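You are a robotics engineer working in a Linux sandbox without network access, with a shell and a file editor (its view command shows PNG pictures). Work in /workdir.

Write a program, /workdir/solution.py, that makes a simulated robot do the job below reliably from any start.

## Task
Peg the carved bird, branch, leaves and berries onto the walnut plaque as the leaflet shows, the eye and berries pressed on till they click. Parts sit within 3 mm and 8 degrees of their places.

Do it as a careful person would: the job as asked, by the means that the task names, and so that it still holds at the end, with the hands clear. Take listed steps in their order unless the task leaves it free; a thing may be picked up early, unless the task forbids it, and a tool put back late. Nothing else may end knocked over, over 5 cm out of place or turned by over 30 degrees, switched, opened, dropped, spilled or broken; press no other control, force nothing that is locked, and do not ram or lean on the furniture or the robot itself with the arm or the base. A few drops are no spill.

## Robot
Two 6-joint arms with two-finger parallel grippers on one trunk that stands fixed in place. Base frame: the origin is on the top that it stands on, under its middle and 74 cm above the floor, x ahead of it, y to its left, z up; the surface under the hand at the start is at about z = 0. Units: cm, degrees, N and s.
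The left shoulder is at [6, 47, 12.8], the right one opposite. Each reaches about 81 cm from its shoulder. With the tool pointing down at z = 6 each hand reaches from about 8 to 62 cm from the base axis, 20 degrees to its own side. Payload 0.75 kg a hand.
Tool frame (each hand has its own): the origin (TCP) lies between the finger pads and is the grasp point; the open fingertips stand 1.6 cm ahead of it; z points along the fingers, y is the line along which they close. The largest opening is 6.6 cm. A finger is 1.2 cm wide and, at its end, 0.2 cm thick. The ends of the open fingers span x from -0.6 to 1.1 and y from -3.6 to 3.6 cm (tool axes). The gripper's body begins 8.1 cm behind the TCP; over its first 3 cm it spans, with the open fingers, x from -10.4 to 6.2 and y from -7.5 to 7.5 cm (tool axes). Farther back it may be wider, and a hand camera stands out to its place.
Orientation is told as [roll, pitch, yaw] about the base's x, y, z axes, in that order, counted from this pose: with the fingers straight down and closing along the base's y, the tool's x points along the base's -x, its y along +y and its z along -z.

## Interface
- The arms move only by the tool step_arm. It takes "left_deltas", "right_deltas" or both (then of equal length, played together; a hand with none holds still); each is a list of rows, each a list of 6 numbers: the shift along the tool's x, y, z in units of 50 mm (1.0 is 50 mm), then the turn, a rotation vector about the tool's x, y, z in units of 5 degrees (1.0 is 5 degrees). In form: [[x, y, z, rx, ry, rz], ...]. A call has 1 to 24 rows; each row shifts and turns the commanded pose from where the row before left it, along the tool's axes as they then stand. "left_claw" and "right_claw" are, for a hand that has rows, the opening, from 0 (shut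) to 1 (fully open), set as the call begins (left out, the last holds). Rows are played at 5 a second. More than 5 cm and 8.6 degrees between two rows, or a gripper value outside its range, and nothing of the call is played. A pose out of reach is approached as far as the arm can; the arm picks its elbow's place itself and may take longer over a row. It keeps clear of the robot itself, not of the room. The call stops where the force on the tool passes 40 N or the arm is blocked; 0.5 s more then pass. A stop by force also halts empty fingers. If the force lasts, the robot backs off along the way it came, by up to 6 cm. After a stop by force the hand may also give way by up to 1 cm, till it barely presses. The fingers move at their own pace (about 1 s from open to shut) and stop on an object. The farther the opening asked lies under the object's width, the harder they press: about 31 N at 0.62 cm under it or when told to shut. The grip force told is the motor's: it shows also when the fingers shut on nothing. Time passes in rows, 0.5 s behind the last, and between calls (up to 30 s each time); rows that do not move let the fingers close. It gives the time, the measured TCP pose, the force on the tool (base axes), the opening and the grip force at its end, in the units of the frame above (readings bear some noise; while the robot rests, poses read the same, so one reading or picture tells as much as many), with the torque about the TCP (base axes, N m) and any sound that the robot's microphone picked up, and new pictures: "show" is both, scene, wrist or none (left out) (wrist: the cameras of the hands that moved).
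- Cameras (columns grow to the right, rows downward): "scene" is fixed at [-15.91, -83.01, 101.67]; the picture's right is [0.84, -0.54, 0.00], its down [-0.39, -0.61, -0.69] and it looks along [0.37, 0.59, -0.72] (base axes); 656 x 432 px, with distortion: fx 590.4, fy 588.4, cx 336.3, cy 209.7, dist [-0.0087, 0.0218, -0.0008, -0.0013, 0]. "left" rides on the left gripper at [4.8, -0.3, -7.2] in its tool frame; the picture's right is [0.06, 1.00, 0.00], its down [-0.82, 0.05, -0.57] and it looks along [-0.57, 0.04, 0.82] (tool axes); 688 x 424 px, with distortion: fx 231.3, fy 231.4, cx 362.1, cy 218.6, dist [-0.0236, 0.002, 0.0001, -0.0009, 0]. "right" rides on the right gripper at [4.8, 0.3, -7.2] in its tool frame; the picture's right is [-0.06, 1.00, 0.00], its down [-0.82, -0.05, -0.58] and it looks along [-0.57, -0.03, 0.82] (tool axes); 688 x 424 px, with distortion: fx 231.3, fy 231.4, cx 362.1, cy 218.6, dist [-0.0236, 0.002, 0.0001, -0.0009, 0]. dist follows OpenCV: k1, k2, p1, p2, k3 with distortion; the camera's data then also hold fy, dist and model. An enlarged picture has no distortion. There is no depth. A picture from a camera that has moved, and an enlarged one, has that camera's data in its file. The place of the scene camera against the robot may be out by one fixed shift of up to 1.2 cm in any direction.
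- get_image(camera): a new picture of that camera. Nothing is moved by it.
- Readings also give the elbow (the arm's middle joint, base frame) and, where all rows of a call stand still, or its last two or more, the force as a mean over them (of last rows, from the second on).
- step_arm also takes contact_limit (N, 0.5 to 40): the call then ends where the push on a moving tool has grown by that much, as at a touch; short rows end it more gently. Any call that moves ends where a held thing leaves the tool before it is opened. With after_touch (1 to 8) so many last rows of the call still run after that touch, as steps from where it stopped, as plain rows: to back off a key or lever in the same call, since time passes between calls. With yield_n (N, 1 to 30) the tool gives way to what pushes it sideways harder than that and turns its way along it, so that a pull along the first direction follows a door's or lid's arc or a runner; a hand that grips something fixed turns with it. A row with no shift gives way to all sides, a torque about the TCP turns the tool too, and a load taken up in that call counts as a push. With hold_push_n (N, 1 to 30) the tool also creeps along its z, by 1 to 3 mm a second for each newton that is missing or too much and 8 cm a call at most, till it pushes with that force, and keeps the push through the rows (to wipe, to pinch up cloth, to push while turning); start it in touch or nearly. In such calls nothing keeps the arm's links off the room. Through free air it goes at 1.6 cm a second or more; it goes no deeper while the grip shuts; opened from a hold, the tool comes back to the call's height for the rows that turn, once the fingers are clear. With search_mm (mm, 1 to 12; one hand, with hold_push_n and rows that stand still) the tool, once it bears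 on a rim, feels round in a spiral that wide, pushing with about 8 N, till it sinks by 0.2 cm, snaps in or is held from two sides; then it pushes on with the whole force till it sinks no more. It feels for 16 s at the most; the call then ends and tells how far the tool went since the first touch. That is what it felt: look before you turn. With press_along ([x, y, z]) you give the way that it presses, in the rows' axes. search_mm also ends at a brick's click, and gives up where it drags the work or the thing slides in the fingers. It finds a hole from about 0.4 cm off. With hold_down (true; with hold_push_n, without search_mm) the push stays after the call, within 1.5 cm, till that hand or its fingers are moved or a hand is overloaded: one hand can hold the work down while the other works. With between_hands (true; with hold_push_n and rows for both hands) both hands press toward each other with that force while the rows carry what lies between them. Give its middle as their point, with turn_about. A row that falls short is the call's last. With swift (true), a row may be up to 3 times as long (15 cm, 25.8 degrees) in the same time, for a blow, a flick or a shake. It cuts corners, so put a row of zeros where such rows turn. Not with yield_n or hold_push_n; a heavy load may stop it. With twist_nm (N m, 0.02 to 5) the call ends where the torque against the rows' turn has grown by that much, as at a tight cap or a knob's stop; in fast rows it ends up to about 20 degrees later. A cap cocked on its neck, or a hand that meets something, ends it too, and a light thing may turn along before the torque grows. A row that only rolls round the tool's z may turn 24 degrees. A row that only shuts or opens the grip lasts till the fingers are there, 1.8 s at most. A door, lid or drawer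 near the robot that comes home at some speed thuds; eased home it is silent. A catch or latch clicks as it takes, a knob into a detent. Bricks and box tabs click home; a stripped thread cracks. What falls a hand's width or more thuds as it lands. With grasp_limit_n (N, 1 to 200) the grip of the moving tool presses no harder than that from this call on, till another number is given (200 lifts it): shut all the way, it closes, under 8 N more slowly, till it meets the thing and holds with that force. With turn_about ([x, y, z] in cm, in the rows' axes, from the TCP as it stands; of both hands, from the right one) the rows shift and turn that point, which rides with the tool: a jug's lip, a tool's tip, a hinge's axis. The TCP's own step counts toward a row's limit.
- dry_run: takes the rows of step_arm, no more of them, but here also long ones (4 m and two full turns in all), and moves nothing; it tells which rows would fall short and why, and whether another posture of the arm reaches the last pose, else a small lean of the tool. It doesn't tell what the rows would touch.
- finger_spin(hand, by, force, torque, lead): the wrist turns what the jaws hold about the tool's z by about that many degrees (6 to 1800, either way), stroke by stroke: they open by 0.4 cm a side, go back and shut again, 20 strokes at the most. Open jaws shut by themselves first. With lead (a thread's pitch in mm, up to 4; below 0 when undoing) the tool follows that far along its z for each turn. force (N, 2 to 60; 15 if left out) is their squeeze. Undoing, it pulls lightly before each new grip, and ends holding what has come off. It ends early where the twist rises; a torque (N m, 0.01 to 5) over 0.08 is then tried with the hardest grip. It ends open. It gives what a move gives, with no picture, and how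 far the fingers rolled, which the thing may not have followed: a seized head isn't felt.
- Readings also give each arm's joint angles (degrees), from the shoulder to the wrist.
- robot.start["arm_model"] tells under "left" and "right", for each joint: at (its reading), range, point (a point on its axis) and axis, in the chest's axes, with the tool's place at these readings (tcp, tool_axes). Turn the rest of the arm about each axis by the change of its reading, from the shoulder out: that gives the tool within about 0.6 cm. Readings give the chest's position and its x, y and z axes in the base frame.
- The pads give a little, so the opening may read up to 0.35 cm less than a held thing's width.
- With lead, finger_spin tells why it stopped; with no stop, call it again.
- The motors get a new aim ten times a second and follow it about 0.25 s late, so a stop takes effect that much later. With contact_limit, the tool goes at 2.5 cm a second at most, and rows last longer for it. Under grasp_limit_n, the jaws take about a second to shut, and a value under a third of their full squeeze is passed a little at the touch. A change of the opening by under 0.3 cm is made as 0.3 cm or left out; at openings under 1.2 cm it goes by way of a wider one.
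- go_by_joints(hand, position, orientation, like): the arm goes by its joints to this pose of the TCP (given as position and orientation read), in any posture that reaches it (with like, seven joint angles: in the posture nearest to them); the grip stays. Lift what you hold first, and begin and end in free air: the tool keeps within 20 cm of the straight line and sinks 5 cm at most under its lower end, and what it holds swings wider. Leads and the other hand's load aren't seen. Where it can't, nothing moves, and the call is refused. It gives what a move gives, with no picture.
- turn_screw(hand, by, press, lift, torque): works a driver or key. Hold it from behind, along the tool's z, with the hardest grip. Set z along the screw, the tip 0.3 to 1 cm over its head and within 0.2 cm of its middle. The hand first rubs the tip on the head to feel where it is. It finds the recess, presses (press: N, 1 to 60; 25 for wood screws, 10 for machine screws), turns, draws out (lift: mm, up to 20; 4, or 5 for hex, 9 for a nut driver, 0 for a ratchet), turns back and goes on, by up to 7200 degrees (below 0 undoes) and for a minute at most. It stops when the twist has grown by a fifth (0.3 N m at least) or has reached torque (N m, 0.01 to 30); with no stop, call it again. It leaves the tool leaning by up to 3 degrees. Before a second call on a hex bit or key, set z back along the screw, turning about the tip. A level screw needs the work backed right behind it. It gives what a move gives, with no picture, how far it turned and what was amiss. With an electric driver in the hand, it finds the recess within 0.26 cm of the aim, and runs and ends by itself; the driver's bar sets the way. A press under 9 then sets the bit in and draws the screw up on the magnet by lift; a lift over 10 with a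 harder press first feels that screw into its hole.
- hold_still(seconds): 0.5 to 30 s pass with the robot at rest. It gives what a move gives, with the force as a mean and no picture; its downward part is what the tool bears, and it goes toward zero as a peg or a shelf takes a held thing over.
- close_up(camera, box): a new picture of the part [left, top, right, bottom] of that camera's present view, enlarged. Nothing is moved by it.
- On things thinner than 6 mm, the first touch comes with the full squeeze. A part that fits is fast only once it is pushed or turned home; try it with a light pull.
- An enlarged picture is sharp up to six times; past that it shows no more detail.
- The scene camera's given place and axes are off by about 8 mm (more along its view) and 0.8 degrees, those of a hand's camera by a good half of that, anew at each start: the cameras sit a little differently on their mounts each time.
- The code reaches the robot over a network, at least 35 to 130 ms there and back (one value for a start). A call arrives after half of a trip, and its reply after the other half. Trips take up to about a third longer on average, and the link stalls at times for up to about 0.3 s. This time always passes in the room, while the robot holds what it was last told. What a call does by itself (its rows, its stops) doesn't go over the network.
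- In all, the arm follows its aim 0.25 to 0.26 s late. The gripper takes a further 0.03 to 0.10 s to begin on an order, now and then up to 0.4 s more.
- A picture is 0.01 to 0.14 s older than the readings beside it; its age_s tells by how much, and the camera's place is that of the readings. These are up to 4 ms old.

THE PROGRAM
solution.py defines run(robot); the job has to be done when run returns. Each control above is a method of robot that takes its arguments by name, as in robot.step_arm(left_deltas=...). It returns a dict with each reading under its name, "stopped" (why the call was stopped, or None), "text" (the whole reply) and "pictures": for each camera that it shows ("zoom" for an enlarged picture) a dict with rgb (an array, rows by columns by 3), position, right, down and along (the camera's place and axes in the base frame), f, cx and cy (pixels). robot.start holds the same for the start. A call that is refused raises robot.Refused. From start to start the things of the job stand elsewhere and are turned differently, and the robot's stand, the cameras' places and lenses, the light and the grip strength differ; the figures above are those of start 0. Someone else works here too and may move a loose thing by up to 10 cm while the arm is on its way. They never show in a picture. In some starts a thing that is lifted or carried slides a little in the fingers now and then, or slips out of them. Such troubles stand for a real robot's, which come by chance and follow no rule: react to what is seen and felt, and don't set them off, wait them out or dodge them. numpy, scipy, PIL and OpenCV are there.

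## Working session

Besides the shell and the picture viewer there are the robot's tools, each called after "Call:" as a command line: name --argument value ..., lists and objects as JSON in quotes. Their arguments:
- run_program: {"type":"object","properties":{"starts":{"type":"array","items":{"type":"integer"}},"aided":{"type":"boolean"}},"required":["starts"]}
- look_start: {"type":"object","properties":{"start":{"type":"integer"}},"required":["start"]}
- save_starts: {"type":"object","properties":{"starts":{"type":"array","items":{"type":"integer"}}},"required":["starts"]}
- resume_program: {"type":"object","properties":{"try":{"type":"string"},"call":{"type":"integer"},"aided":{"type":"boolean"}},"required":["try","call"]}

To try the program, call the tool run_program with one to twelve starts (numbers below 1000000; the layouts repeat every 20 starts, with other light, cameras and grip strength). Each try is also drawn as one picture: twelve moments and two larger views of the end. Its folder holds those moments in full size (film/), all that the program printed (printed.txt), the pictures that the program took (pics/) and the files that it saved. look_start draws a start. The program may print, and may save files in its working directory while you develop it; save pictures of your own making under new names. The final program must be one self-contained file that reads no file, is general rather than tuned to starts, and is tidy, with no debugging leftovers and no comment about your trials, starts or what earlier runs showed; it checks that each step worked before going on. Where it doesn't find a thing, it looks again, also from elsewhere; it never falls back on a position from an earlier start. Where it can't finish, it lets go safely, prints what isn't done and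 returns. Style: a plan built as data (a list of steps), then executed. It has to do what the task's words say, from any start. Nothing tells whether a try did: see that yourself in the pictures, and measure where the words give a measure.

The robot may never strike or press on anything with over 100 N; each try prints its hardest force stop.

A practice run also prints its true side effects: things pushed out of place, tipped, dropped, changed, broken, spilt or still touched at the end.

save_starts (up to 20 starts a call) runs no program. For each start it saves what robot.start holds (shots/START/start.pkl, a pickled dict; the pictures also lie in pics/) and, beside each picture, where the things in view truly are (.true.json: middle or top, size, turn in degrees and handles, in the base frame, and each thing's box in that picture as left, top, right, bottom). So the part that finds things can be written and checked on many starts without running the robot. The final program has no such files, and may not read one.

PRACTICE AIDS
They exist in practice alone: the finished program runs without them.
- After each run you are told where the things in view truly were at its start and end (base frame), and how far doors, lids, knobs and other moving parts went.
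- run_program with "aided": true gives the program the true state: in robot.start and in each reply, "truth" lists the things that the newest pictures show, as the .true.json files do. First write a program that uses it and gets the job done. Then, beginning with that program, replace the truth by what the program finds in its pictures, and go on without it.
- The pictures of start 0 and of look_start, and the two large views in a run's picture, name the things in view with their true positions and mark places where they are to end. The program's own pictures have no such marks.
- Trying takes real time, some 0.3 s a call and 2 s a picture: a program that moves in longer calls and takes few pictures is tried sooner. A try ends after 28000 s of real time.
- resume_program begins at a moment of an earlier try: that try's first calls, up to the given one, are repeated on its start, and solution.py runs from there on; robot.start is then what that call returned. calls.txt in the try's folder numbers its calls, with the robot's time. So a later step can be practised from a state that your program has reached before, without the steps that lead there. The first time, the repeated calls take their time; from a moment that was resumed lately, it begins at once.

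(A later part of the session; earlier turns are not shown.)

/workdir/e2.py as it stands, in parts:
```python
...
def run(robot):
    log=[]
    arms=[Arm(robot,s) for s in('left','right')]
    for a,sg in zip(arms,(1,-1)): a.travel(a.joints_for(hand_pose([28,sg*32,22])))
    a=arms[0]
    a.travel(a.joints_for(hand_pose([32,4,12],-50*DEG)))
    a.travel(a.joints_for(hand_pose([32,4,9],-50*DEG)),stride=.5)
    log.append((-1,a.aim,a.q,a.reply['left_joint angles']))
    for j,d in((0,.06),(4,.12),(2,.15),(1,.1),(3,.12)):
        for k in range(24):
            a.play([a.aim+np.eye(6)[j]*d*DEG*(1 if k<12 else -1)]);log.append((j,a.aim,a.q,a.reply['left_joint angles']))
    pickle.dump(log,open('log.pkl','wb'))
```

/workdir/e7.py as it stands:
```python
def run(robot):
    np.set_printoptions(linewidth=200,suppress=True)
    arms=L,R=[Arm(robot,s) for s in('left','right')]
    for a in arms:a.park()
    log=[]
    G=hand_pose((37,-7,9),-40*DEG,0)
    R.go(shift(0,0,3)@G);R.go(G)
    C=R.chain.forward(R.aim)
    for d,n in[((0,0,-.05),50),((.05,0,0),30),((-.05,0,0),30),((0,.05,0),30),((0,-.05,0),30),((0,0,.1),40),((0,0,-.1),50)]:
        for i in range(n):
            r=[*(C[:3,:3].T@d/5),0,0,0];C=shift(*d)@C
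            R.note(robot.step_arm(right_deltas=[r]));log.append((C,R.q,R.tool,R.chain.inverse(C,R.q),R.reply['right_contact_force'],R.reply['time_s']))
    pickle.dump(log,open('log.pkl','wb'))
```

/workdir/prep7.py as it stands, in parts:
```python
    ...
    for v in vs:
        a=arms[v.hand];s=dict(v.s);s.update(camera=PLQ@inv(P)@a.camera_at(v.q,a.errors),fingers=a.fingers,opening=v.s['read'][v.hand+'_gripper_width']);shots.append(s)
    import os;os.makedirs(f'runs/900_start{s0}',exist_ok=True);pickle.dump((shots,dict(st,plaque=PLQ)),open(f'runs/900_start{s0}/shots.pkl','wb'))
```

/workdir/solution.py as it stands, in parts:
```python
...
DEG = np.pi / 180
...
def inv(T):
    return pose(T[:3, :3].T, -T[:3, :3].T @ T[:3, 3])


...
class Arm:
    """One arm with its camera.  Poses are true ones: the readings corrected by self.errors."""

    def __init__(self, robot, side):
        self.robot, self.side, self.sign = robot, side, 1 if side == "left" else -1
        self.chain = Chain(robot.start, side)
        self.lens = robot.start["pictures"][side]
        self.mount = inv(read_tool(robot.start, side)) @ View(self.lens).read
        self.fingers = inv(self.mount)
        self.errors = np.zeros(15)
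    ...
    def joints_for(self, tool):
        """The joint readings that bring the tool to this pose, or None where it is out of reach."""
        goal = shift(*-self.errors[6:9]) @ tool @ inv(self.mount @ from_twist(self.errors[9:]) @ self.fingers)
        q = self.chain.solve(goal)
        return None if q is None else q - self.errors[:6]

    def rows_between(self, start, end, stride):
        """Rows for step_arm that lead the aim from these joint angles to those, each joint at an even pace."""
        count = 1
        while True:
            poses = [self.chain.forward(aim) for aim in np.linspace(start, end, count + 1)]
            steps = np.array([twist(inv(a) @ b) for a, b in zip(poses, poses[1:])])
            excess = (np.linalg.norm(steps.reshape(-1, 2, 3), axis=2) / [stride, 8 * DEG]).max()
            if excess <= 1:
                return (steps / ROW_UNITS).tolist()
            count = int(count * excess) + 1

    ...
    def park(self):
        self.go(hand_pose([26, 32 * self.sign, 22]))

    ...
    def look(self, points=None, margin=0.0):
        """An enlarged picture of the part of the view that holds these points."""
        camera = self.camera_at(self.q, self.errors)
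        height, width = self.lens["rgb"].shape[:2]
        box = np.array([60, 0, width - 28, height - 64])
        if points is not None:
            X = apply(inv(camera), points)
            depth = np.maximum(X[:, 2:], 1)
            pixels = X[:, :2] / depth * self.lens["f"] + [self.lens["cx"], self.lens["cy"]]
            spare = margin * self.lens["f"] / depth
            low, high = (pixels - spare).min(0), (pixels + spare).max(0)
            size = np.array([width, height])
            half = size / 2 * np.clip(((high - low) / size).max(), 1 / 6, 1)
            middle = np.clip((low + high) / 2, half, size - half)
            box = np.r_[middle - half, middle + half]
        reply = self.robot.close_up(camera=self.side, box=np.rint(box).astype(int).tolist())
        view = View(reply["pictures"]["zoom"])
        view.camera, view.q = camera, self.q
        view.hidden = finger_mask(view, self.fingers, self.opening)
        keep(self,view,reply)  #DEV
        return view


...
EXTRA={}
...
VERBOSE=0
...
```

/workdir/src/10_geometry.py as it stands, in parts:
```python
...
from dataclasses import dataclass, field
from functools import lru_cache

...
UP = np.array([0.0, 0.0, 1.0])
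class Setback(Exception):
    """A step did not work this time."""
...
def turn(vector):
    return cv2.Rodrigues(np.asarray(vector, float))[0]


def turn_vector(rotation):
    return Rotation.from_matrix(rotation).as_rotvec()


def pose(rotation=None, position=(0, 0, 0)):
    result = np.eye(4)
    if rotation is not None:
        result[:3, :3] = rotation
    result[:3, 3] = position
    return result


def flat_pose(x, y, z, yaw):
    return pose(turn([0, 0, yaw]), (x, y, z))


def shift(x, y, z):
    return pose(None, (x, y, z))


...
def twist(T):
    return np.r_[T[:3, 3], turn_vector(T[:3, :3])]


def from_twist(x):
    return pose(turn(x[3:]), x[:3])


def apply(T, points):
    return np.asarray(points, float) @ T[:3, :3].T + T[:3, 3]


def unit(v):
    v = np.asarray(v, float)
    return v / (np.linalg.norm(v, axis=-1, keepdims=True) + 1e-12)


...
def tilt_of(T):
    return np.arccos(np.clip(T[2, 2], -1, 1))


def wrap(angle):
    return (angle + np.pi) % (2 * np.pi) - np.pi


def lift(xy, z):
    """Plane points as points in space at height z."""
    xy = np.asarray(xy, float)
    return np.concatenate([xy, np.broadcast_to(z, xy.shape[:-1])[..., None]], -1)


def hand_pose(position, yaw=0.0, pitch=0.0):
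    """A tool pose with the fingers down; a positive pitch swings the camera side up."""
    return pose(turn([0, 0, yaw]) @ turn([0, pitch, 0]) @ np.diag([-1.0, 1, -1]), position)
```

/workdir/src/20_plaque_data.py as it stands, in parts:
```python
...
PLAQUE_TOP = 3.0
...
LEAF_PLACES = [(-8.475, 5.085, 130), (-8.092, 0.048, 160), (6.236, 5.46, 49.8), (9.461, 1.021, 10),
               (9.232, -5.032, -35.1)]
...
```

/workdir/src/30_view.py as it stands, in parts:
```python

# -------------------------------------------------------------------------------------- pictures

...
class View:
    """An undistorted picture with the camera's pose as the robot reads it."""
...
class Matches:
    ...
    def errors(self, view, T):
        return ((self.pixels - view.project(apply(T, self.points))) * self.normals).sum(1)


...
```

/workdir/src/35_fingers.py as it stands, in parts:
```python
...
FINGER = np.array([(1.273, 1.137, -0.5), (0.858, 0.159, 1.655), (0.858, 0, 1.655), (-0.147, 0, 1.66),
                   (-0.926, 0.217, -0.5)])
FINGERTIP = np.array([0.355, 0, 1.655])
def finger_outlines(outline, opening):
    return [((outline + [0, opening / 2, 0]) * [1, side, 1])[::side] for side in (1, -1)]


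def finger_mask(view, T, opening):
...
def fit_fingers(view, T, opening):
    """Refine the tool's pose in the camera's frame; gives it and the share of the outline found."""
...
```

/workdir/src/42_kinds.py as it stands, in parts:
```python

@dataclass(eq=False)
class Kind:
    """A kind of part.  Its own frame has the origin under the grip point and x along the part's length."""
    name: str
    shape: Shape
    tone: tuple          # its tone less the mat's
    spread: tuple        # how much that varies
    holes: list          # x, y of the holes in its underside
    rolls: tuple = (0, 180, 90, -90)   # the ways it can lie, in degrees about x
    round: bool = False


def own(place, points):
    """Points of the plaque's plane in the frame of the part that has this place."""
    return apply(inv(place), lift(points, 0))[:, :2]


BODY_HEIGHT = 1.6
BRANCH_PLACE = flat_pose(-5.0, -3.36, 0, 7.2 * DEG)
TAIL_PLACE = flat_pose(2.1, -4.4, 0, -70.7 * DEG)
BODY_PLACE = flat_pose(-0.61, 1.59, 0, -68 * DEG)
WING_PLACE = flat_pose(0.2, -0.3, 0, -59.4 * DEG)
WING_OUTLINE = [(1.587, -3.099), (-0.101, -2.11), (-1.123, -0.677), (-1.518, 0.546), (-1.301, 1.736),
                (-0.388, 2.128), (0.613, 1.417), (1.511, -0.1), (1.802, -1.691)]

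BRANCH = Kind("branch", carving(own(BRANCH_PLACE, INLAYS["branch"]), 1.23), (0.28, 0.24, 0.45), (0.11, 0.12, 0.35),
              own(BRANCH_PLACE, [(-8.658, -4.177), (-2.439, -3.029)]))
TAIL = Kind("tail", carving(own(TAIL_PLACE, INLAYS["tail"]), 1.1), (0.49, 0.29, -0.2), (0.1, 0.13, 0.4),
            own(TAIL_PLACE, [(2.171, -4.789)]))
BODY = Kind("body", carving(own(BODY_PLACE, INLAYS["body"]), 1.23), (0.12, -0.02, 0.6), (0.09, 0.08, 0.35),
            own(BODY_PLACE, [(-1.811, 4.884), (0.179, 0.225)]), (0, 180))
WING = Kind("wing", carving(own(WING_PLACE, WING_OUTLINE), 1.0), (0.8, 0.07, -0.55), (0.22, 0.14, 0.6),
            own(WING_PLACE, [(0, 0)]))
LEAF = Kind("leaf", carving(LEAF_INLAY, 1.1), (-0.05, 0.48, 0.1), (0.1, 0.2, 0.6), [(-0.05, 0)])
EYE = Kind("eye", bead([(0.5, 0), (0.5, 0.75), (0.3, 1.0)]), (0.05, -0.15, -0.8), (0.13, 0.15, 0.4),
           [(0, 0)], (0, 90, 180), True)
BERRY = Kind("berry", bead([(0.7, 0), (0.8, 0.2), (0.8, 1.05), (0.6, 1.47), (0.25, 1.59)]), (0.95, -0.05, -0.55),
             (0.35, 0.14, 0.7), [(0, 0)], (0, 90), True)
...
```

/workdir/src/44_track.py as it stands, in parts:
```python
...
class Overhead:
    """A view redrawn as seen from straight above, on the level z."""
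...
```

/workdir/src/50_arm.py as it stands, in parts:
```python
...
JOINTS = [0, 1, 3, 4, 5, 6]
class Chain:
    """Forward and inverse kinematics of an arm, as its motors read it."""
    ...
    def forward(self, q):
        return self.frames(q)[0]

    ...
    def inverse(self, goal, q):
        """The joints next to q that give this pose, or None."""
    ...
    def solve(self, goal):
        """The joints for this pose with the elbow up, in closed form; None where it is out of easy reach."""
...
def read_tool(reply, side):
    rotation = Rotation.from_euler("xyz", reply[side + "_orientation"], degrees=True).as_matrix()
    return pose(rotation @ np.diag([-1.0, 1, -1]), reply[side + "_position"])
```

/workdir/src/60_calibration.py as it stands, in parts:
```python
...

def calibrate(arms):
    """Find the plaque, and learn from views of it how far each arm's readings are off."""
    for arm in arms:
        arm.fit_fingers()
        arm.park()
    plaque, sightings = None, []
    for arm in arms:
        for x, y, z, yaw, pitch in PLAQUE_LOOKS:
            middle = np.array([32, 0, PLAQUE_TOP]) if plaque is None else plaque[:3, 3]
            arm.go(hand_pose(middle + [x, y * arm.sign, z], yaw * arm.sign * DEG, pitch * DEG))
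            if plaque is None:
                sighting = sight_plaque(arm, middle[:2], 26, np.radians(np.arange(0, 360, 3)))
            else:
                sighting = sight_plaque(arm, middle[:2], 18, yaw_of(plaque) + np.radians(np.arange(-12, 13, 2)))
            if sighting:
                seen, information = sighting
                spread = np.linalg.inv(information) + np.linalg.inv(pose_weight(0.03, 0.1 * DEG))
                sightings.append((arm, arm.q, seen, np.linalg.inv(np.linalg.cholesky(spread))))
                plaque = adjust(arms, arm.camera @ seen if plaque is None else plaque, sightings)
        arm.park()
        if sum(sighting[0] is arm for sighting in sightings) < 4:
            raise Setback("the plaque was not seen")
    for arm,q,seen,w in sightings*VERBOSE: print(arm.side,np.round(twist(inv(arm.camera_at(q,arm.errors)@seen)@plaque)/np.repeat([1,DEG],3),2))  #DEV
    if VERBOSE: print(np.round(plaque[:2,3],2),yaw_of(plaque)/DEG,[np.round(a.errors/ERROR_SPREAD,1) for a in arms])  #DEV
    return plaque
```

View /workdir/pics/m.png

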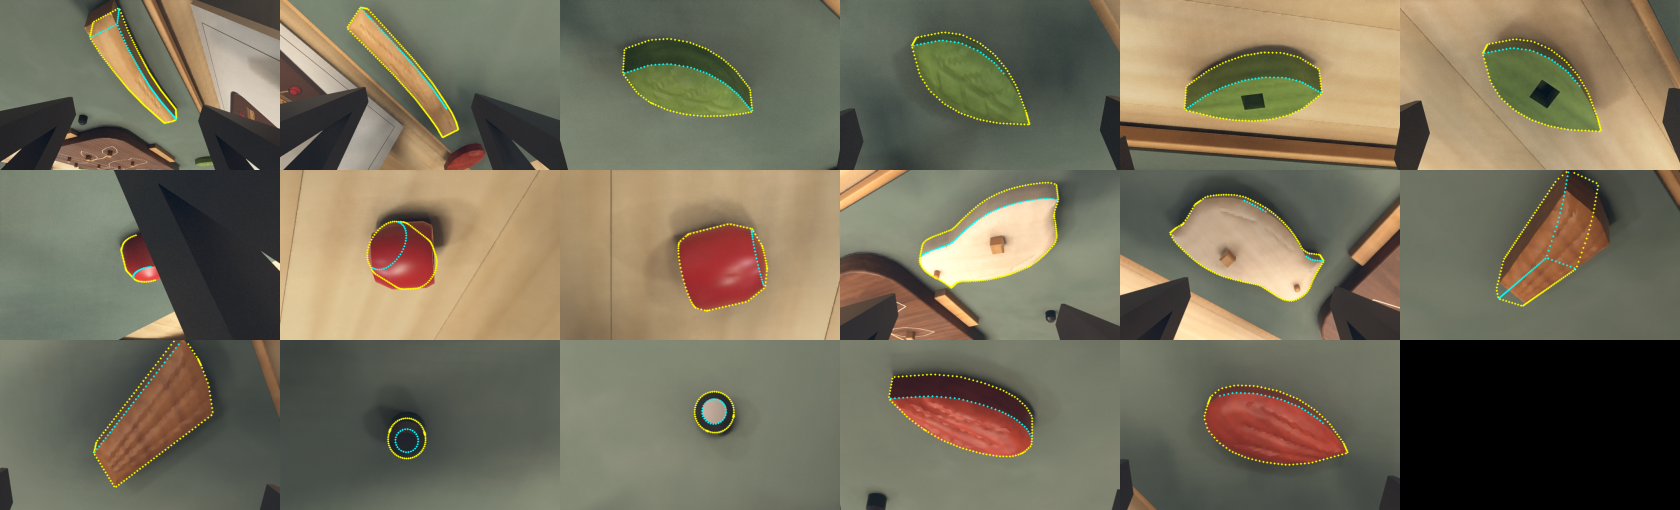

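```bash
cd /workdir && python3 - <<'EOF'
s=open('src/42_kinds.py').read()
s=s.replace("TAIL_PLACE = flat_pose(2.1, -4.4, 0, -70.7 * DEG)","TAIL_PLACE = flat_pose(2.1, -4.4, 0, -73 * DEG)").replace("WING_PLACE = flat_pose(0.2, -0.3, 0, -59.4 * DEG)","WING_PLACE = flat_pose(0.0, -0.44, 0, -59.4 * DEG)")
s+='''

@dataclass(eq=False)
class Step:
    """One part of the leaflet: where it belongs on the plaque, or on the earlier step that carries its peg."""
    name: str
    kind: Kind
    place: np.ndarray
    peg: float = 0.9     # height of its peg
    on: str = None
    click: bool = False


def on_body(x, y):
    return inv(BODY_PLACE) @ shift(x, y, BODY_HEIGHT)


PLAN = [
    Step("branch", BRANCH, BRANCH_PLACE),
    Step("tail", TAIL, TAIL_PLACE),
    Step("body", BODY, BODY_PLACE),
    Step("wing", WING, on_body(*WING_PEG) @ shift(*-np.array(WING_HOLE), 0) @ WING_PLACE, peg=0.7, on="body"),
    Step("eye", EYE, on_body(-1.718, 6.343), peg=0.5, on="body", click=True),
    *[Step(f"leaf {i + 1}", LEAF, flat_pose(x, y, 0, yaw * DEG)) for i, (x, y, yaw) in enumerate(LEAF_PLACES)],
    *[Step(f"berry {i + 1}", BERRY, shift(x, y, 0), click=True)
      for i, (x, y) in enumerate([(-5.058, -6.785), (4.697, 1.224), (5.387, -2.185)])],
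]
'''
s=s.replace("WING_OUTLINE = [","WING_PEG, WING_HOLE = (0.269, 1.726), (0.0, 0.0)\nWING_OUTLINE = [").replace("own(WING_PLACE, [(0, 0)]))","own(WING_PLACE, [WING_HOLE]))")
open('src/42_kinds.py','w').write(s)
EOF
cat > src/55_servo.py <<'EOF'


# How far each joint's aim lies from its angle while it turns down and while it turns up.
LAG = np.radians([[-0.17, -1.7, -0.5, -0.25, -0.2, -0.25], [0.17, 0.35, 0.5, 0.25, 0.3, 0.25]])
STILL = [0.0] * 6
ROW_UNITS = np.repeat([5, 5 * DEG], 3)
WIDEST = 6.6


class Arm:
    """One arm with its camera.  Poses are true ones: the readings corrected by self.errors."""

    def __init__(self, robot, side):
        self.robot, self.side, self.sign = robot, side, 1 if side == "left" else -1
        self.chain = Chain(robot.start, side)
        self.lens = robot.start["pictures"][side]
        self.mount = inv(read_tool(robot.start, side)) @ View(self.lens).read
        self.fingers = inv(self.mount)
        self.errors = np.zeros(15)
        self.mat = MAT_TONE
        self.clicks = 0
        self.note(robot.start)
        self.aim = self.q + LAG.mean(0)

    def note(self, reply):
        angles = np.radians(reply[self.side + "_joint angles"])[JOINTS]
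        q = self.chain.inverse(read_tool(reply, self.side), angles)
        self.q = angles if q is None else q
        self.opening = reply[self.side + "_gripper_width"]
        self.force = np.array(reply[self.side + "_contact_force"])
        self.clicks += "click" in reply["text"]
        self.reply = reply  #DEV
        odd(self, reply)  #DEV

    def camera_at(self, q, errors):
        return shift(*errors[6:9]) @ self.chain.forward(q + errors[:6]) @ self.mount @ from_twist(errors[9:])

    def tool_at(self, q):
        return self.camera_at(q, self.errors) @ self.fingers

    @property
    def tool(self):
        return self.tool_at(self.q)

    @property
    def camera(self):
        return self.camera_at(self.q, self.errors)

    def joints_for(self, tool):
        """The joint readings that bring the tool to this pose, or None where it is out of reach."""
        goal = shift(*-self.errors[6:9]) @ tool @ inv(self.mount @ from_twist(self.errors[9:]) @ self.fingers)
        q = self.chain.solve(goal)
        return None if q is None else q - self.errors[:6]

    def rows_between(self, start, end, stride):
        """Rows for step_arm that lead the aim from these joint angles to those, each joint at an even pace."""
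        count = 1
        while True:
            poses = [self.chain.forward(aim) for aim in np.linspace(start, end, count + 1)]
            steps = np.array([twist(inv(a) @ b) for a, b in zip(poses, poses[1:])])
            excess = (np.linalg.norm(steps.reshape(-1, 2, 3), axis=2) / [stride, 8 * DEG]).max()
            if excess <= 1:
                return (steps / ROW_UNITS).tolist()
            count = int(count * excess) + 1

    def play(self, aims, stride=4.0):
        """Lead the motors' aim through these joint angles."""
        rows = [row for a, b in zip([self.aim, *aims], aims) for row in self.rows_between(a, b, stride)]
        rows += [STILL] * (len(rows) > 1)
        for first in range(0, len(rows), 24):
            reply = self.robot.step_arm(**{self.side + "_deltas": rows[first:first + 24]})
            self.note(reply)
            if reply["stopped"] or "out of reach" in reply["text"]:
                self.aim = self.q + LAG.mean(0)
                raise Setback("the arm was stopped")
        self.aim = aims[-1]

    def travel(self, path, stride=4.0):
        """Go through these joint angles, aiming beyond each by what the joints' friction holds back."""
        self.play([q + np.where(q > before, LAG[1], LAG[0]) for before, q in zip([self.q, *path], path)], stride)

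    def go(self, tool, stride=4.0):
        q = self.joints_for(tool)
        if q is None:
            raise Setback("a pose is out of reach")
        self.travel([q], stride)

    def nudge(self, offset, rotation=(0, 0, 0)):
        """Shift and turn the aim a little, in the base's axes."""
        T = self.chain.forward(self.aim)
        aim = self.chain.inverse(pose(turn(rotation) @ T[:3, :3], T[:3, 3] + offset), self.aim)
        if aim is None:
            raise Setback("a pose is out of reach")
        self.play([aim], 1.0)

    def settle(self, goal, point, tolerance, height_tolerance=0.1, tries=10):
        """Bring a point that rides with the tool to where this tool pose has it; tells whether it got there."""
        for _ in range(tries):
            error = apply(goal, point) - apply(self.tool, point)
            trace(self, 'settle', error, goal)  #DEV
            if np.hypot(*error[:2]) < tolerance and abs(error[2]) < height_tolerance:
                return True
            askew = turn_vector(goal[:3, :3] @ self.tool[:3, :3].T)
            self.nudge(error * [0.8, 0.8, 0.6], 0.6 * askew * (np.linalg.norm(askew) > 1.2 * DEG))
        return False

    def set_opening(self, opening):
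        claw = float(np.clip(opening / WIDEST, 0, 1))
        self.note(self.robot.step_arm(**{self.side + "_deltas": [STILL], self.side + "_claw": claw}))

    def look(self, points=None, margin=0.0):
        """An enlarged picture of the part of the view that holds these points."""
        camera = self.camera
        height, width = self.lens["rgb"].shape[:2]
        box = np.array([60, 0, width - 28, height - 64])
        if points is not None:
            X = apply(inv(camera), points)
            depth = np.maximum(X[:, 2:], 1)
            pixels = X[:, :2] / depth * self.lens["f"] + [self.lens["cx"], self.lens["cy"]]
            spare = margin * self.lens["f"] / depth
            size = np.array([width, height])
            low, high = np.clip((pixels - spare).min(0), 0, size), np.clip((pixels + spare).max(0), 0, size)
            half = size / 2 * np.clip(((high - low) / size).max(), 1 / 6, 1)
            middle = np.clip((low + high) / 2, half, size - half)
            box = np.r_[middle - half, middle + half]
        reply = self.robot.close_up(camera=self.side, box=np.rint(box).astype(int).tolist())
        view = View(reply["pictures"]["zoom"])
        view.camera, view.mat = camera, self.mat
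        view.hidden = finger_mask(view, self.fingers, self.opening)
        keep(self, view, reply)  #DEV
        return view
EOF
python3 - <<'EOF'
s=open('/workdir/src/60_calibration.py').read()
s=s.replace('''def calibrate(arms):''','''def find_fingers(arm):
    """Find out where the fingers stand before the camera."""
    tips = np.concatenate(finger_outlines(FINGER, arm.opening))
    fingers, share = fit_fingers(arm.look(apply(arm.tool, tips), 0.8), arm.fingers, arm.opening)
    log('fingers', share, twist(inv(arm.fingers) @ fingers))  #DEV
    if share > 0.5:
        arm.fingers = fingers


def rest_pose(arm):
    return hand_pose([26, 38 * arm.sign, 22])


def calibrate(arms):''').replace('''        arm.fit_fingers()
        arm.park()''','''        find_fingers(arm)
        arm.go(rest_pose(arm))''').replace("        arm.park()\n","        arm.go(rest_pose(arm))\n")
open('/workdir/src/60_calibration.py','w').write(s)
EOF
cat > src/70_bench.py <<'EOF'


# ------------------------------------------------------------------------------------- the bench

MAT_TOP = 1.2
# Boxes in the plaque's frame: least x, least y, most x, most y, and the height of the top above the table.
BOARD = (-36, -12.5, 36, 19.5, MAT_TOP)
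CLAMPS = [(-4.5, -10.9, 4.5, 10.9, 2.0), (-14.4, -4.5, 14.4, 4.5, 2.0)]
PLAQUE = (-13, -9.5, 13, 9.5, PLAQUE_TOP)
LEAFLET_WIDTH, LEAFLET_HEIGHT, LEAFLET_FOOT, LEAFLET_LEAN = 42, 26.5, 21.2, 0.36
DUSTER_HEIGHT = 6.0
MAP_ORIGIN, MAP_SCALE, MAP_SIZE = np.array([-20, -80]), 8, (160 * 8, 110 * 8)


def within(points, box, margin=0.0):
    return ((points[..., :2] > np.subtract(box[:2], margin)) & (points[..., :2] < np.add(box[2:4], margin))).all(-1)


def hand_points(opening):
    """Points on the hand's hull in the tool's frame, each with the room that it needs below it."""
    def rim(low_x, high_x, low_y, high_y, z):
        return np.array([(low_x, low_y, z), (high_x, low_y, z), (high_x, high_y, z), (low_x, high_y, z)])

    def shell(rims, count):
        corners = np.concatenate([np.linspace(a, b, count) for a, b in zip(rims, rims[1:])])
        return np.linspace(corners, np.roll(corners, 1, 1), 2, endpoint=False).reshape(-1, 3)

    finger = shell([rim(-0.15, 0.86, 0, 0.2, 1.655), rim(-0.9, 1.3, 0, 1.1, -0.5), rim(-2.7, 2.7, 0, 2.2, -4.5)], 5)
    finger += [0, opening / 2, 0]
    points = np.concatenate([
        finger, finger * [1, -1, 1], shell([rim(-3.2, 3.2, -7.5, 7.5, z) for z in (-7, -10)], 2),
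        shell([rim(4, 5.3, -1.2, 1.2, -6.8), rim(4, 6.2, -1.2, 1.2, -7.7)], 2),
        shell([rim(-9.9, 0, -2.8, 2.8, -9.4), rim(-11, 4, -2.8, 2.8, -11.8), rim(-4, 4, -4, 4, -22)], 3)])
    return points, 0.1 + 0.04 * (1.655 - points[:, 2])


@dataclass(eq=False)
class Part:
    kind: Kind
    pose: np.ndarray
    score: float = 1.0

    @property
    def middle(self):
        return apply(self.pose, self.kind.shape.middle)


class Bench:
    """What is known of the plaque and of everything around it."""

    def __init__(self, plaque):
        self.plaque = plaque
        self.leaflet = (-28.0, 28.0)     # its two ends along the plaque's x
        self.duster = np.zeros((0, 2))
        self.loose = []
        self.placed = {}                 # step name -> Part, posed in the plaque's frame

    def place_of(self, step):
        """Where a step's part belongs, in the plaque's frame."""
        return self.placed[step.on].pose @ step.place if step.on else step.place

    def pegs(self):
        """The top of each peg that is still free, in the plaque's frame."""
        return [point for step in PLAN if step.name not in self.placed and (not step.on or step.on in self.placed)
                for point in apply(self.place_of(step), lift(step.kind.holes, step.peg))]

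    def floor(self, point):
        """The height of the surface that a part would lie on here."""
        local = apply(inv(self.plaque), point)
        return max([0.0] + [box[4] for box in (BOARD, PLAQUE) if within(local, box)])

    def open_ground(self, points, on_plaque=True):
        """Which of these points a loose part might lie at."""
        local = apply(inv(self.plaque), points)
        free = ~within(local, (self.leaflet[0], LEAFLET_FOOT + 0.3, self.leaflet[1], 99))
        free &= np.hypot(points[..., 0], points[..., 1]) > 8
        inside = within(local, PLAQUE)
        free &= inside | ~np.any([within(local, clamp) for clamp in CLAMPS], 0)
        return free if on_plaque else free & ~inside

    def heights(self, without=None):
        """A map of how high everything stands."""
        grid = np.zeros(MAP_SIZE, np.float32)

        def stamp(points, top, margin):
            cells = np.rint((np.asarray(points)[:, :2] - MAP_ORIGIN) * MAP_SCALE).astype(np.int32)
            for outline in [cells] if len(cells) < 3 else [cells]:
                cv2.fillPoly(grid, [outline], float(top))
                cv2.polylines(grid, [outline], True, float(top), int(2 * margin * MAP_SCALE) + 1)

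        def corners(left, near, right, far):
            return apply(self.plaque, [(left, near, 0), (right, near, 0), (right, far, 0), (left, far, 0)])

        things = [(corners(*box[:4]), box[4], 0.15) for box in (BOARD, *CLAMPS, PLAQUE)]
        things += [([peg, peg], peg[2], 0.65) for peg in apply(self.plaque, np.reshape(self.pegs(), (-1, 3)))]
        things += [([spot, spot], DUSTER_HEIGHT, 0.8) for spot in self.duster] + [([(0, 0), (0, 0)], 99, 9.5)]
        things += [(corners(self.leaflet[0], LEAFLET_FOOT + LEAFLET_LEAN * (z - 1), self.leaflet[1], 42), z, 0.8)
                   for z in np.arange(1, LEAFLET_HEIGHT + 2)]
        parts = [(part.kind, part.pose, 0.35) for part in self.loose if part is not without and part.score > 0.4]
        for kind, T, margin in parts + [(part.kind, self.plaque @ part.pose, 0.2) for part in self.placed.values()]:
            points = apply(T, kind.shape.corners)
            outline = points[:len(points) // 3] if T[2, 2] > 0.95 and not kind.round else cv2.convexHull(
                points[:, :2].astype(np.float32))[:, 0]
            things.append((outline, points[:, 2].max(), margin))
        for points, top, margin in sorted(things, key=lambda thing: thing[1]):
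            stamp(points, top, margin)
        return grid


def height_at(heights, points):
    cells = np.rint((points[..., :2] - MAP_ORIGIN) * MAP_SCALE).astype(int)
    return heights[np.clip(cells[..., 1], 0, MAP_SIZE[0] - 1), np.clip(cells[..., 0], 0, MAP_SIZE[1] - 1)]


def room_below(heights, tool, hull):
    """By how much the hand could sink at this pose; negative where it is too near to something."""
    points, needs = hull
    points = apply(tool, points)
    return (points[:, 2] - needs - height_at(heights, points)).min()
EOF
cat > devtools.py <<'EOF'
import pickle
np.set_printoptions(precision=2,suppress=True,linewidth=200)
SHOTS=[];TAG=[''];EXTRA={};VERBOSE=0;TRACE=0;CALLS=[0];NOW=[0]
def keep(arm,view,reply):
    CALLS[0]+=1
    p=dict(reply['pictures']['zoom']);p['rgb']=cv2.imencode('.png',p['rgb'][...,::-1])[1]
    p.update(tag=TAG[0],hand=arm.side,camera=view.camera,fingers=arm.fingers,opening=arm.opening,truth=reply.get('truth'),q=arm.q,extra=dict(EXTRA),mat=arm.mat,call=CALLS[0],fits=[])
    view.s=p;SHOTS.append(p)
def dump(robot,**k): pickle.dump((SHOTS,dict({k:v for k,v in robot.start.items() if k!='pictures'},**k)),open('shots.pkl','wb'))
def log(*a): print(f'[{CALLS[0]} s{len(SHOTS)-1} {NOW[0]:.0f}s]',*[round(float(x),2) if isinstance(x,(float,np.floating)) else x for x in a])
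def odd(arm,reply):
    CALLS[0]+=1;NOW[0]=reply['time_s']
    ls=[l for l in reply['text'].split('\n') if l and not l.startswith(('left','right','chest','time_s'))]
    if (ls or reply.get('stopped')) and reply['time_s']>0: log('REPLY',reply.get('stopped'),ls)
def trace(arm,what,error,goal=None):
    if TRACE: log('  ',what,np.round(error*10,1),'' if goal is None else np.round(turn_vector(goal[:3,:3]@arm.tool[:3,:3].T)/DEG,1),arm.force,'lag',np.round((arm.aim-arm.q)/DEG,1))
def tw(T): x=twist(T);return f'{np.round(x[:3]*10,1)}mm {np.round(x[3:]/DEG,1)}deg'
def where(kind,T): return f'{kind.name} at {np.round(apply(T,kind.shape.middle),1)} yaw {np.arctan2(T[1,0],T[0,0])/DEG:.0f} tilt {tilt_of(T)/DEG:.0f}'
def mark(view,kind,T): view.s['fits'].append((kind if isinstance(kind,str) else kind.name,T))
EOF
```

```text
(no output)
```

```bash
cd /workdir && cat > src/75_grips.py <<'EOF'


# --------------------------------------------------------------------------------- choosing grips

FINGER_ROOM = 0.6    # how far each open finger stands off the part


@dataclass(eq=False)
class Grip:
    tool: np.ndarray     # the tool's pose in the part's frame
    width: float
    cost: float

    def __post_init__(self):
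        self.opening = min(self.width + 2 * FINGER_ROOM, WIDEST)
        self.hull = hand_hull(self.width, self.opening)


def grip_at(kind, point, orientation, depth, cost):
    """The grip whose pads close on this point, so deep behind their tips."""
    tool = pose(orientation, point) @ shift(-FINGERTIP[0], 0, depth - FINGERTIP[2])
    samples = apply(inv(tool), kind.shape.points)
    between = samples[(abs(samples[:, 0] - FINGERTIP[0]) < 0.55) & (samples[:, 2] < FINGERTIP[2] + 0.3), 1]
    return Grip(tool @ shift(0, (between.min() + between.max()) / 2, 0), np.ptp(between), cost)


@lru_cache(maxsize=None)
def cross_grips(kind, roll=0):
    """Grips across a part that lies with this roll, the hand upright or leaning along the part."""
    lying = pose(turn([roll * DEG, 0, 0]))
    bottom = apply(lying, kind.shape.corners)[:, 2].min()
    middle = apply(lying, [0, 0, kind.shape.middle[2]])
    grips = []
    for yaw, lean, gap in product([0] if kind.round else [0, 180], range(-40, 41, 10), (0.25, 0.5)):
        height = bottom + gap + 0.5 * abs(np.sin(lean * DEG)) + 0.3 * np.cos(lean * DEG)
        if height < bottom + kind.shape.size[2] - 0.15:
            T = inv(lying) @ hand_pose([0, middle[1], height], yaw * DEG, lean * DEG)
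            grips.append(grip_at(kind, T[:3, 3], T[:3, :3], 0.3, (lean / 22) ** 2 + 6 * (gap - 0.25)))
    return grips


@lru_cache(maxsize=None)
def end_grips(kind):
    """Grips on a part's two ends, from all round its length: with these the hand can roll it over."""
    if kind.shape.size[0] > WIDEST - 0.6:
        return []
    return [grip_at(kind, (0, 0, 0.45 * kind.shape.size[2]),
                    turn([angle * DEG, 0, 0]) @ hand_pose((0, 0, 0), yaw * DEG)[:3, :3], depth, 5 * (0.4 - depth))
            for angle, yaw, depth in product(range(-180, 180, 5), (90, -90), (0.4, 0.2, 0.0))]


def roll_of(T):
    """A part's roll about its length, to the nearest quarter turn, in degrees."""
    roll = int(90 * round(np.arctan2(T[2, 1], T[2, 2]) / DEG / 90))
    return 180 if roll == -180 else roll


def same_poses(kind, T):
    """The poses that look alike: an upright bead may be turned at will."""
    spins = range(0, 360, 20) if kind.round and T[2, 2] > 0.7 else [0]
    return [T @ flat_pose(0, 0, 0, spin * DEG) for spin in spins]


def strain(arm, tool, hull, heights):
    """How awkward it is for the arm to come down to this pose; infinite where it cannot."""
    if tool[2, 2] > -0.6:
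        return np.inf
    room = room_below(heights, tool, hull)
    q, over = (arm.joints_for(shift(0, 0, z) @ tool) if room > 0 else None for z in (0, 3.5))
    if q is None or over is None:
        return np.inf
    return (max(0, 55 * DEG - over[2]) / (18 * DEG)) ** 2 + max(0, abs(q[5]) - 150 * DEG) / (20 * DEG)


def best_pose(arm, kind, T, grip, heights):
    """The least strain of this grip on a part at this pose, and the part's pose that gives it."""
    return min(((strain(arm, option @ grip.tool, grip.hull, heights) + crowding(option @ grip.tool, grip, heights), option)
                for option in same_poses(kind, T)), key=lambda choice: choice[0])


def crowding(tool, grip, heights):
    """A cost for fingers that would stand close to something."""
    return 0.0


@dataclass
class Move:
    """One carry of a part: onto its peg, or to a spot from which it is taken anew."""
    cost: float
    arm: Arm
    grip: Grip
    start: np.ndarray
    end: np.ndarray
    final: bool


class Planner:
    """Chooses how a part gets to its peg."""

    def __init__(self, arms, bench, part, step):
        self.arms, self.bench, self.part, self.kind = arms, bench, part, part.kind
        self.heights = bench.heights(without=part)
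        seat = bench.plaque @ bench.place_of(step)
        endings = [(*best_pose(arm, self.kind, seat, grip, self.heights), arm, grip)
                   for arm in arms for grip in cross_grips(self.kind)]
        self.endings = [ending for ending in endings if ending[0] < np.inf]

    def direct(self, T):
        """The best move from this pose straight onto the peg, or None."""
        best = None
        for cost, seat, arm, grip in sorted(self.endings, key=lambda ending: ending[0] + ending[3].cost):
            if roll_of(T) == 0 and (best is None or cost + grip.cost < best.cost):
                more, start = best_pose(arm, self.kind, T, grip, self.heights)
                if cost + grip.cost + more < (best.cost if best else np.inf):
                    best = Move(cost + grip.cost + more, arm, grip, start, seat, True)
        return best

    def holds(self, T, grips):
        """The grips that can take the part at this pose, cheapest first."""
        options = [(*best_pose(arm, self.kind, T, grip, self.heights), arm, grip) for arm in self.arms for grip in grips
                   if (T @ grip.tool)[2, 2] < -0.6]
        return sorted(((cost + grip.cost, start, arm, grip) for cost, start, arm, grip in options if cost < np.inf),
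                      key=lambda option: option[0])

    def spots(self):
        """Free places on the mat, nearest first."""
        steps = np.stack(np.meshgrid(np.arange(-31, 32, 3), np.arange(-7.5, 13, 3)), -1).reshape(-1, 2)
        points = apply(self.bench.plaque, lift(steps, MAT_TOP - PLAQUE_TOP))
        taken = cv2.distanceTransform((abs(self.heights - MAT_TOP) < 0.01).astype(np.uint8), cv2.DIST_L2, 3) / MAP_SCALE
        room = height_at(taken, points)
        points, room = (values[room > self.kind.shape.size[0] / 2 + 0.8] for values in (points, room))
        return points[np.argsort(np.linalg.norm(points - self.part.middle, axis=1) - 3 * np.minimum(room, 6))][:16]

    def lying(self, spot, yaw, roll):
        rotation = turn([0, 0, yaw * DEG]) @ turn([roll * DEG, 0, 0])
        return pose(rotation, spot - UP * (self.kind.shape.corners @ rotation[2]).min())

    def rolling_holds(self, T):
        """The end grips that lean toward the part's top, and so can roll it further."""
        roll = np.arctan2(T[2, 1], T[2, 2])
        return self.holds(T, [grip for grip in end_grips(self.kind)
                              if -grip.tool[2, 2] > np.cos(abs(roll) - 22 * DEG)])

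    def outlook(self, T):
        """The cost of going on from this pose."""
        if roll_of(T) == 0:
            move = self.direct(T)
            return move.cost if move else np.inf
        return min([hold[0] for hold in self.rolling_holds(T)], default=np.inf)

    def set_down(self, holds, rolls):
        """The best move with one of these holds that leaves the part with one of these rolls, or None."""
        best, outlooks = None, {}
        for rank, spot in enumerate(self.spots()):
            for (roll, short), yaw in product(rolls, range(0, 360, 30)):
                end = self.lying(spot, yaw, roll + short)
                for cost, start, arm, grip in holds:
                    cost += 0.15 * rank + (short / 10) ** 2
                    if cost < (best.cost if best else np.inf):
                        cost += strain(arm, end @ grip.tool, grip.hull, self.heights)
                    if cost < (best.cost if best else np.inf):
                        if (rank, yaw, roll) not in outlooks:
                            outlooks[rank, yaw, roll] = self.outlook(self.lying(spot, yaw, roll))
                        cost += outlooks[rank, yaw, roll]
                    if cost < (best.cost if best else np.inf):
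                        best = Move(cost, arm, grip, start, end, False)
            if best and rank >= 3:
                break
        return best

    def next_move(self):
        T, roll = self.part.pose, roll_of(self.part.pose)
        if roll == 0:
            move = self.direct(T)
            if move is None or move.cost > 7:
                detour = self.set_down(self.holds(T, cross_grips(self.kind))[:4], [(0, 0)])
                move = detour if detour and (move is None or detour.cost + 2 < move.cost) else move
            return move
        if roll == 180:
            rolls = [(side, short * np.sign(side)) for side in (90, -90) for short in (0, 10)]
        else:
            rolls = [(0, short * np.sign(roll)) for short in (0, 10, 20)]
        return (self.set_down(self.rolling_holds(T), rolls)
                or self.set_down(self.holds(T, cross_grips(self.kind, roll))[:4], [(roll, 0)]))
EOF
sed -i 's/^from functools import lru_cache/from functools import lru_cache\nfrom itertools import product/' src/10_geometry.py
python3 - <<'EOF'
s=open('/workdir/src/70_bench.py').read()
s=s.replace('''def hand_points(opening):
    """Points on the hand's hull in the tool's frame, each with the room that it needs below it."""''','''def hand_hull(*openings):
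    """Points on the hand's hull in the tool's frame, each with the room that it needs below it."""''')
s=s.replace("    finger += [0, opening / 2, 0]\n","    finger = np.concatenate([finger + [0, opening / 2, 0] for opening in openings])\n")
s=s.replace('''            for outline in [cells] if len(cells) < 3 else [cells]:
                cv2.fillPoly(grid, [outline], float(top))
                cv2.polylines(grid, [outline], True, float(top), int(2 * margin * MAP_SCALE) + 1)
''','''            cv2.fillPoly(grid, [cells], float(top))
            cv2.polylines(grid, [cells], True, float(top), int(2 * margin * MAP_SCALE) + 1)
''')
open('/workdir/src/70_bench.py','w').write(s)
EOF
cat > src/80_worker.py <<'EOF'


# ------------------------------------------------------------------------- moving and looking

# Where the camera looks to find the parts, for the left hand: x, y in the plaque's frame, distance and hand yaw.
SURVEYS = [
    [(-22, y, 29, 0) for y in (18, 6.5, -4.5, -15.5)],
    [(x, y, 24, 0) for x, ys in ((-8, (-13, -1, 10, 17)), (-36, (21, 9, -3, -14))) for y in ys],
    [(x, y, 26, -60) for x, ys in ((-30, (-14, 2, 18)), (-17, (16, 0, -16)), (-4, (-12, 2, 15))) for y in ys],
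]


class Worker:
    """Both arms at the bench.  One works at a time while the other rests."""

    def __init__(self, arms, bench):
        self.arms, self.bench = arms, bench
        self.busy = None

    def use(self, arm):
        if self.busy not in (None, arm):
            self.fly(self.busy, rest_pose(self.busy))
        self.busy = arm

    def fly(self, arm, goal, load=(), without=None):
        """Go up, across and down to a pose, no higher than is needed to stay clear; load rides with the tool."""
        heights = self.bench.heights(without)
        points, needs = hand_hull(arm.opening)
        hull = np.r_[points, np.reshape(load, (-1, 3))], np.r_[needs, np.zeros(len(load))]
        end = arm.joints_for(goal)
        if end is None:
            raise Setback("a pose is out of reach")
        routes = []
        for level, back in product((0, 8, 10.5, 14, 20, 26), (0, 5, 10)):
            ends = [shift(0, 0, max(0, level - T[2, 3])) @ T for T in (arm.tool, goal)]
            inward = [shift(*back * unit([20 - T[0, 3], 30 * arm.sign - T[1, 3], 0])) @ T for T in ends]
            path = [arm.joints_for(T) for T in (ends[0], *inward, ends[1])]
            path = [arm.q if path[0] is None else path[0], *(q for q in path[1:] if q is not None), end]
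            across = path[:-1] if len(path) > 2 and ends[1][2, 3] > goal[2, 3] else path
            room = min(room_below(heights, arm.tool_at(q), hull) for a, b in zip(across, across[1:])
                       for q in np.linspace(a, b, 2 + int(abs(a - b).max() / (3 * DEG))))
            routes.append((min(room, 1.5), -len(routes), path))
            if room >= 1.5:
                break
        room, _, path = max(routes)
        if room < 1.5: log('tight route', room)  #DEV
        arm.travel([q for before, q in zip([arm.q, *path], path) if abs(q - before).max() > 0.3 * DEG] or [end])

    def face(self, arm, target, distance, yaw=None):
        """Bring the camera over a point, with the fingers beside the line of sight."""
        heights, hull, options = self.bench.heights(), hand_hull(WIDEST), []
        for turned, pitch in product(np.radians(np.arange(-180, 180, 15)), np.radians([10, 0, -10, -20, -30])):
            tool = hand_pose((0, 0, 0), turned, pitch)
            sight = tool[:3, :3] @ unit([-0.15, 0, 1])
            tool[:3, 3] = target - distance * sight - (tool @ inv(arm.fingers))[:3, 3]
            q = arm.joints_for(tool)
            if q is not None and room_below(heights, tool, hull) > 2:
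                swing = abs(q[5] - arm.q[5]) / (120 * DEG) if yaw is None else abs(wrap(turned - yaw)) / (10 * DEG)
                options.append(((np.arccos(-sight[2]) / (14 * DEG)) ** 2 + swing, len(options), tool))
        if options:
            self.use(arm)
            self.fly(arm, min(options)[2])
        return bool(options)

    def overhead(self, view, around, span, on_plaque):
        """The view from above, with the mat's tone measured in it."""
        bench = self.bench

        def allowed(points):
            covered = height_at(bench.heights(), points) > bench.plaque[2, 3] + 1.2 if on_plaque else False
            return bench.open_ground(points, on_plaque) & ~np.asarray(covered)

        return Overhead(view, around[:2] - span, around[:2] + span, MAT_TOP + 1.1, 6, allowed)
EOF
```

```text
(no output)
```

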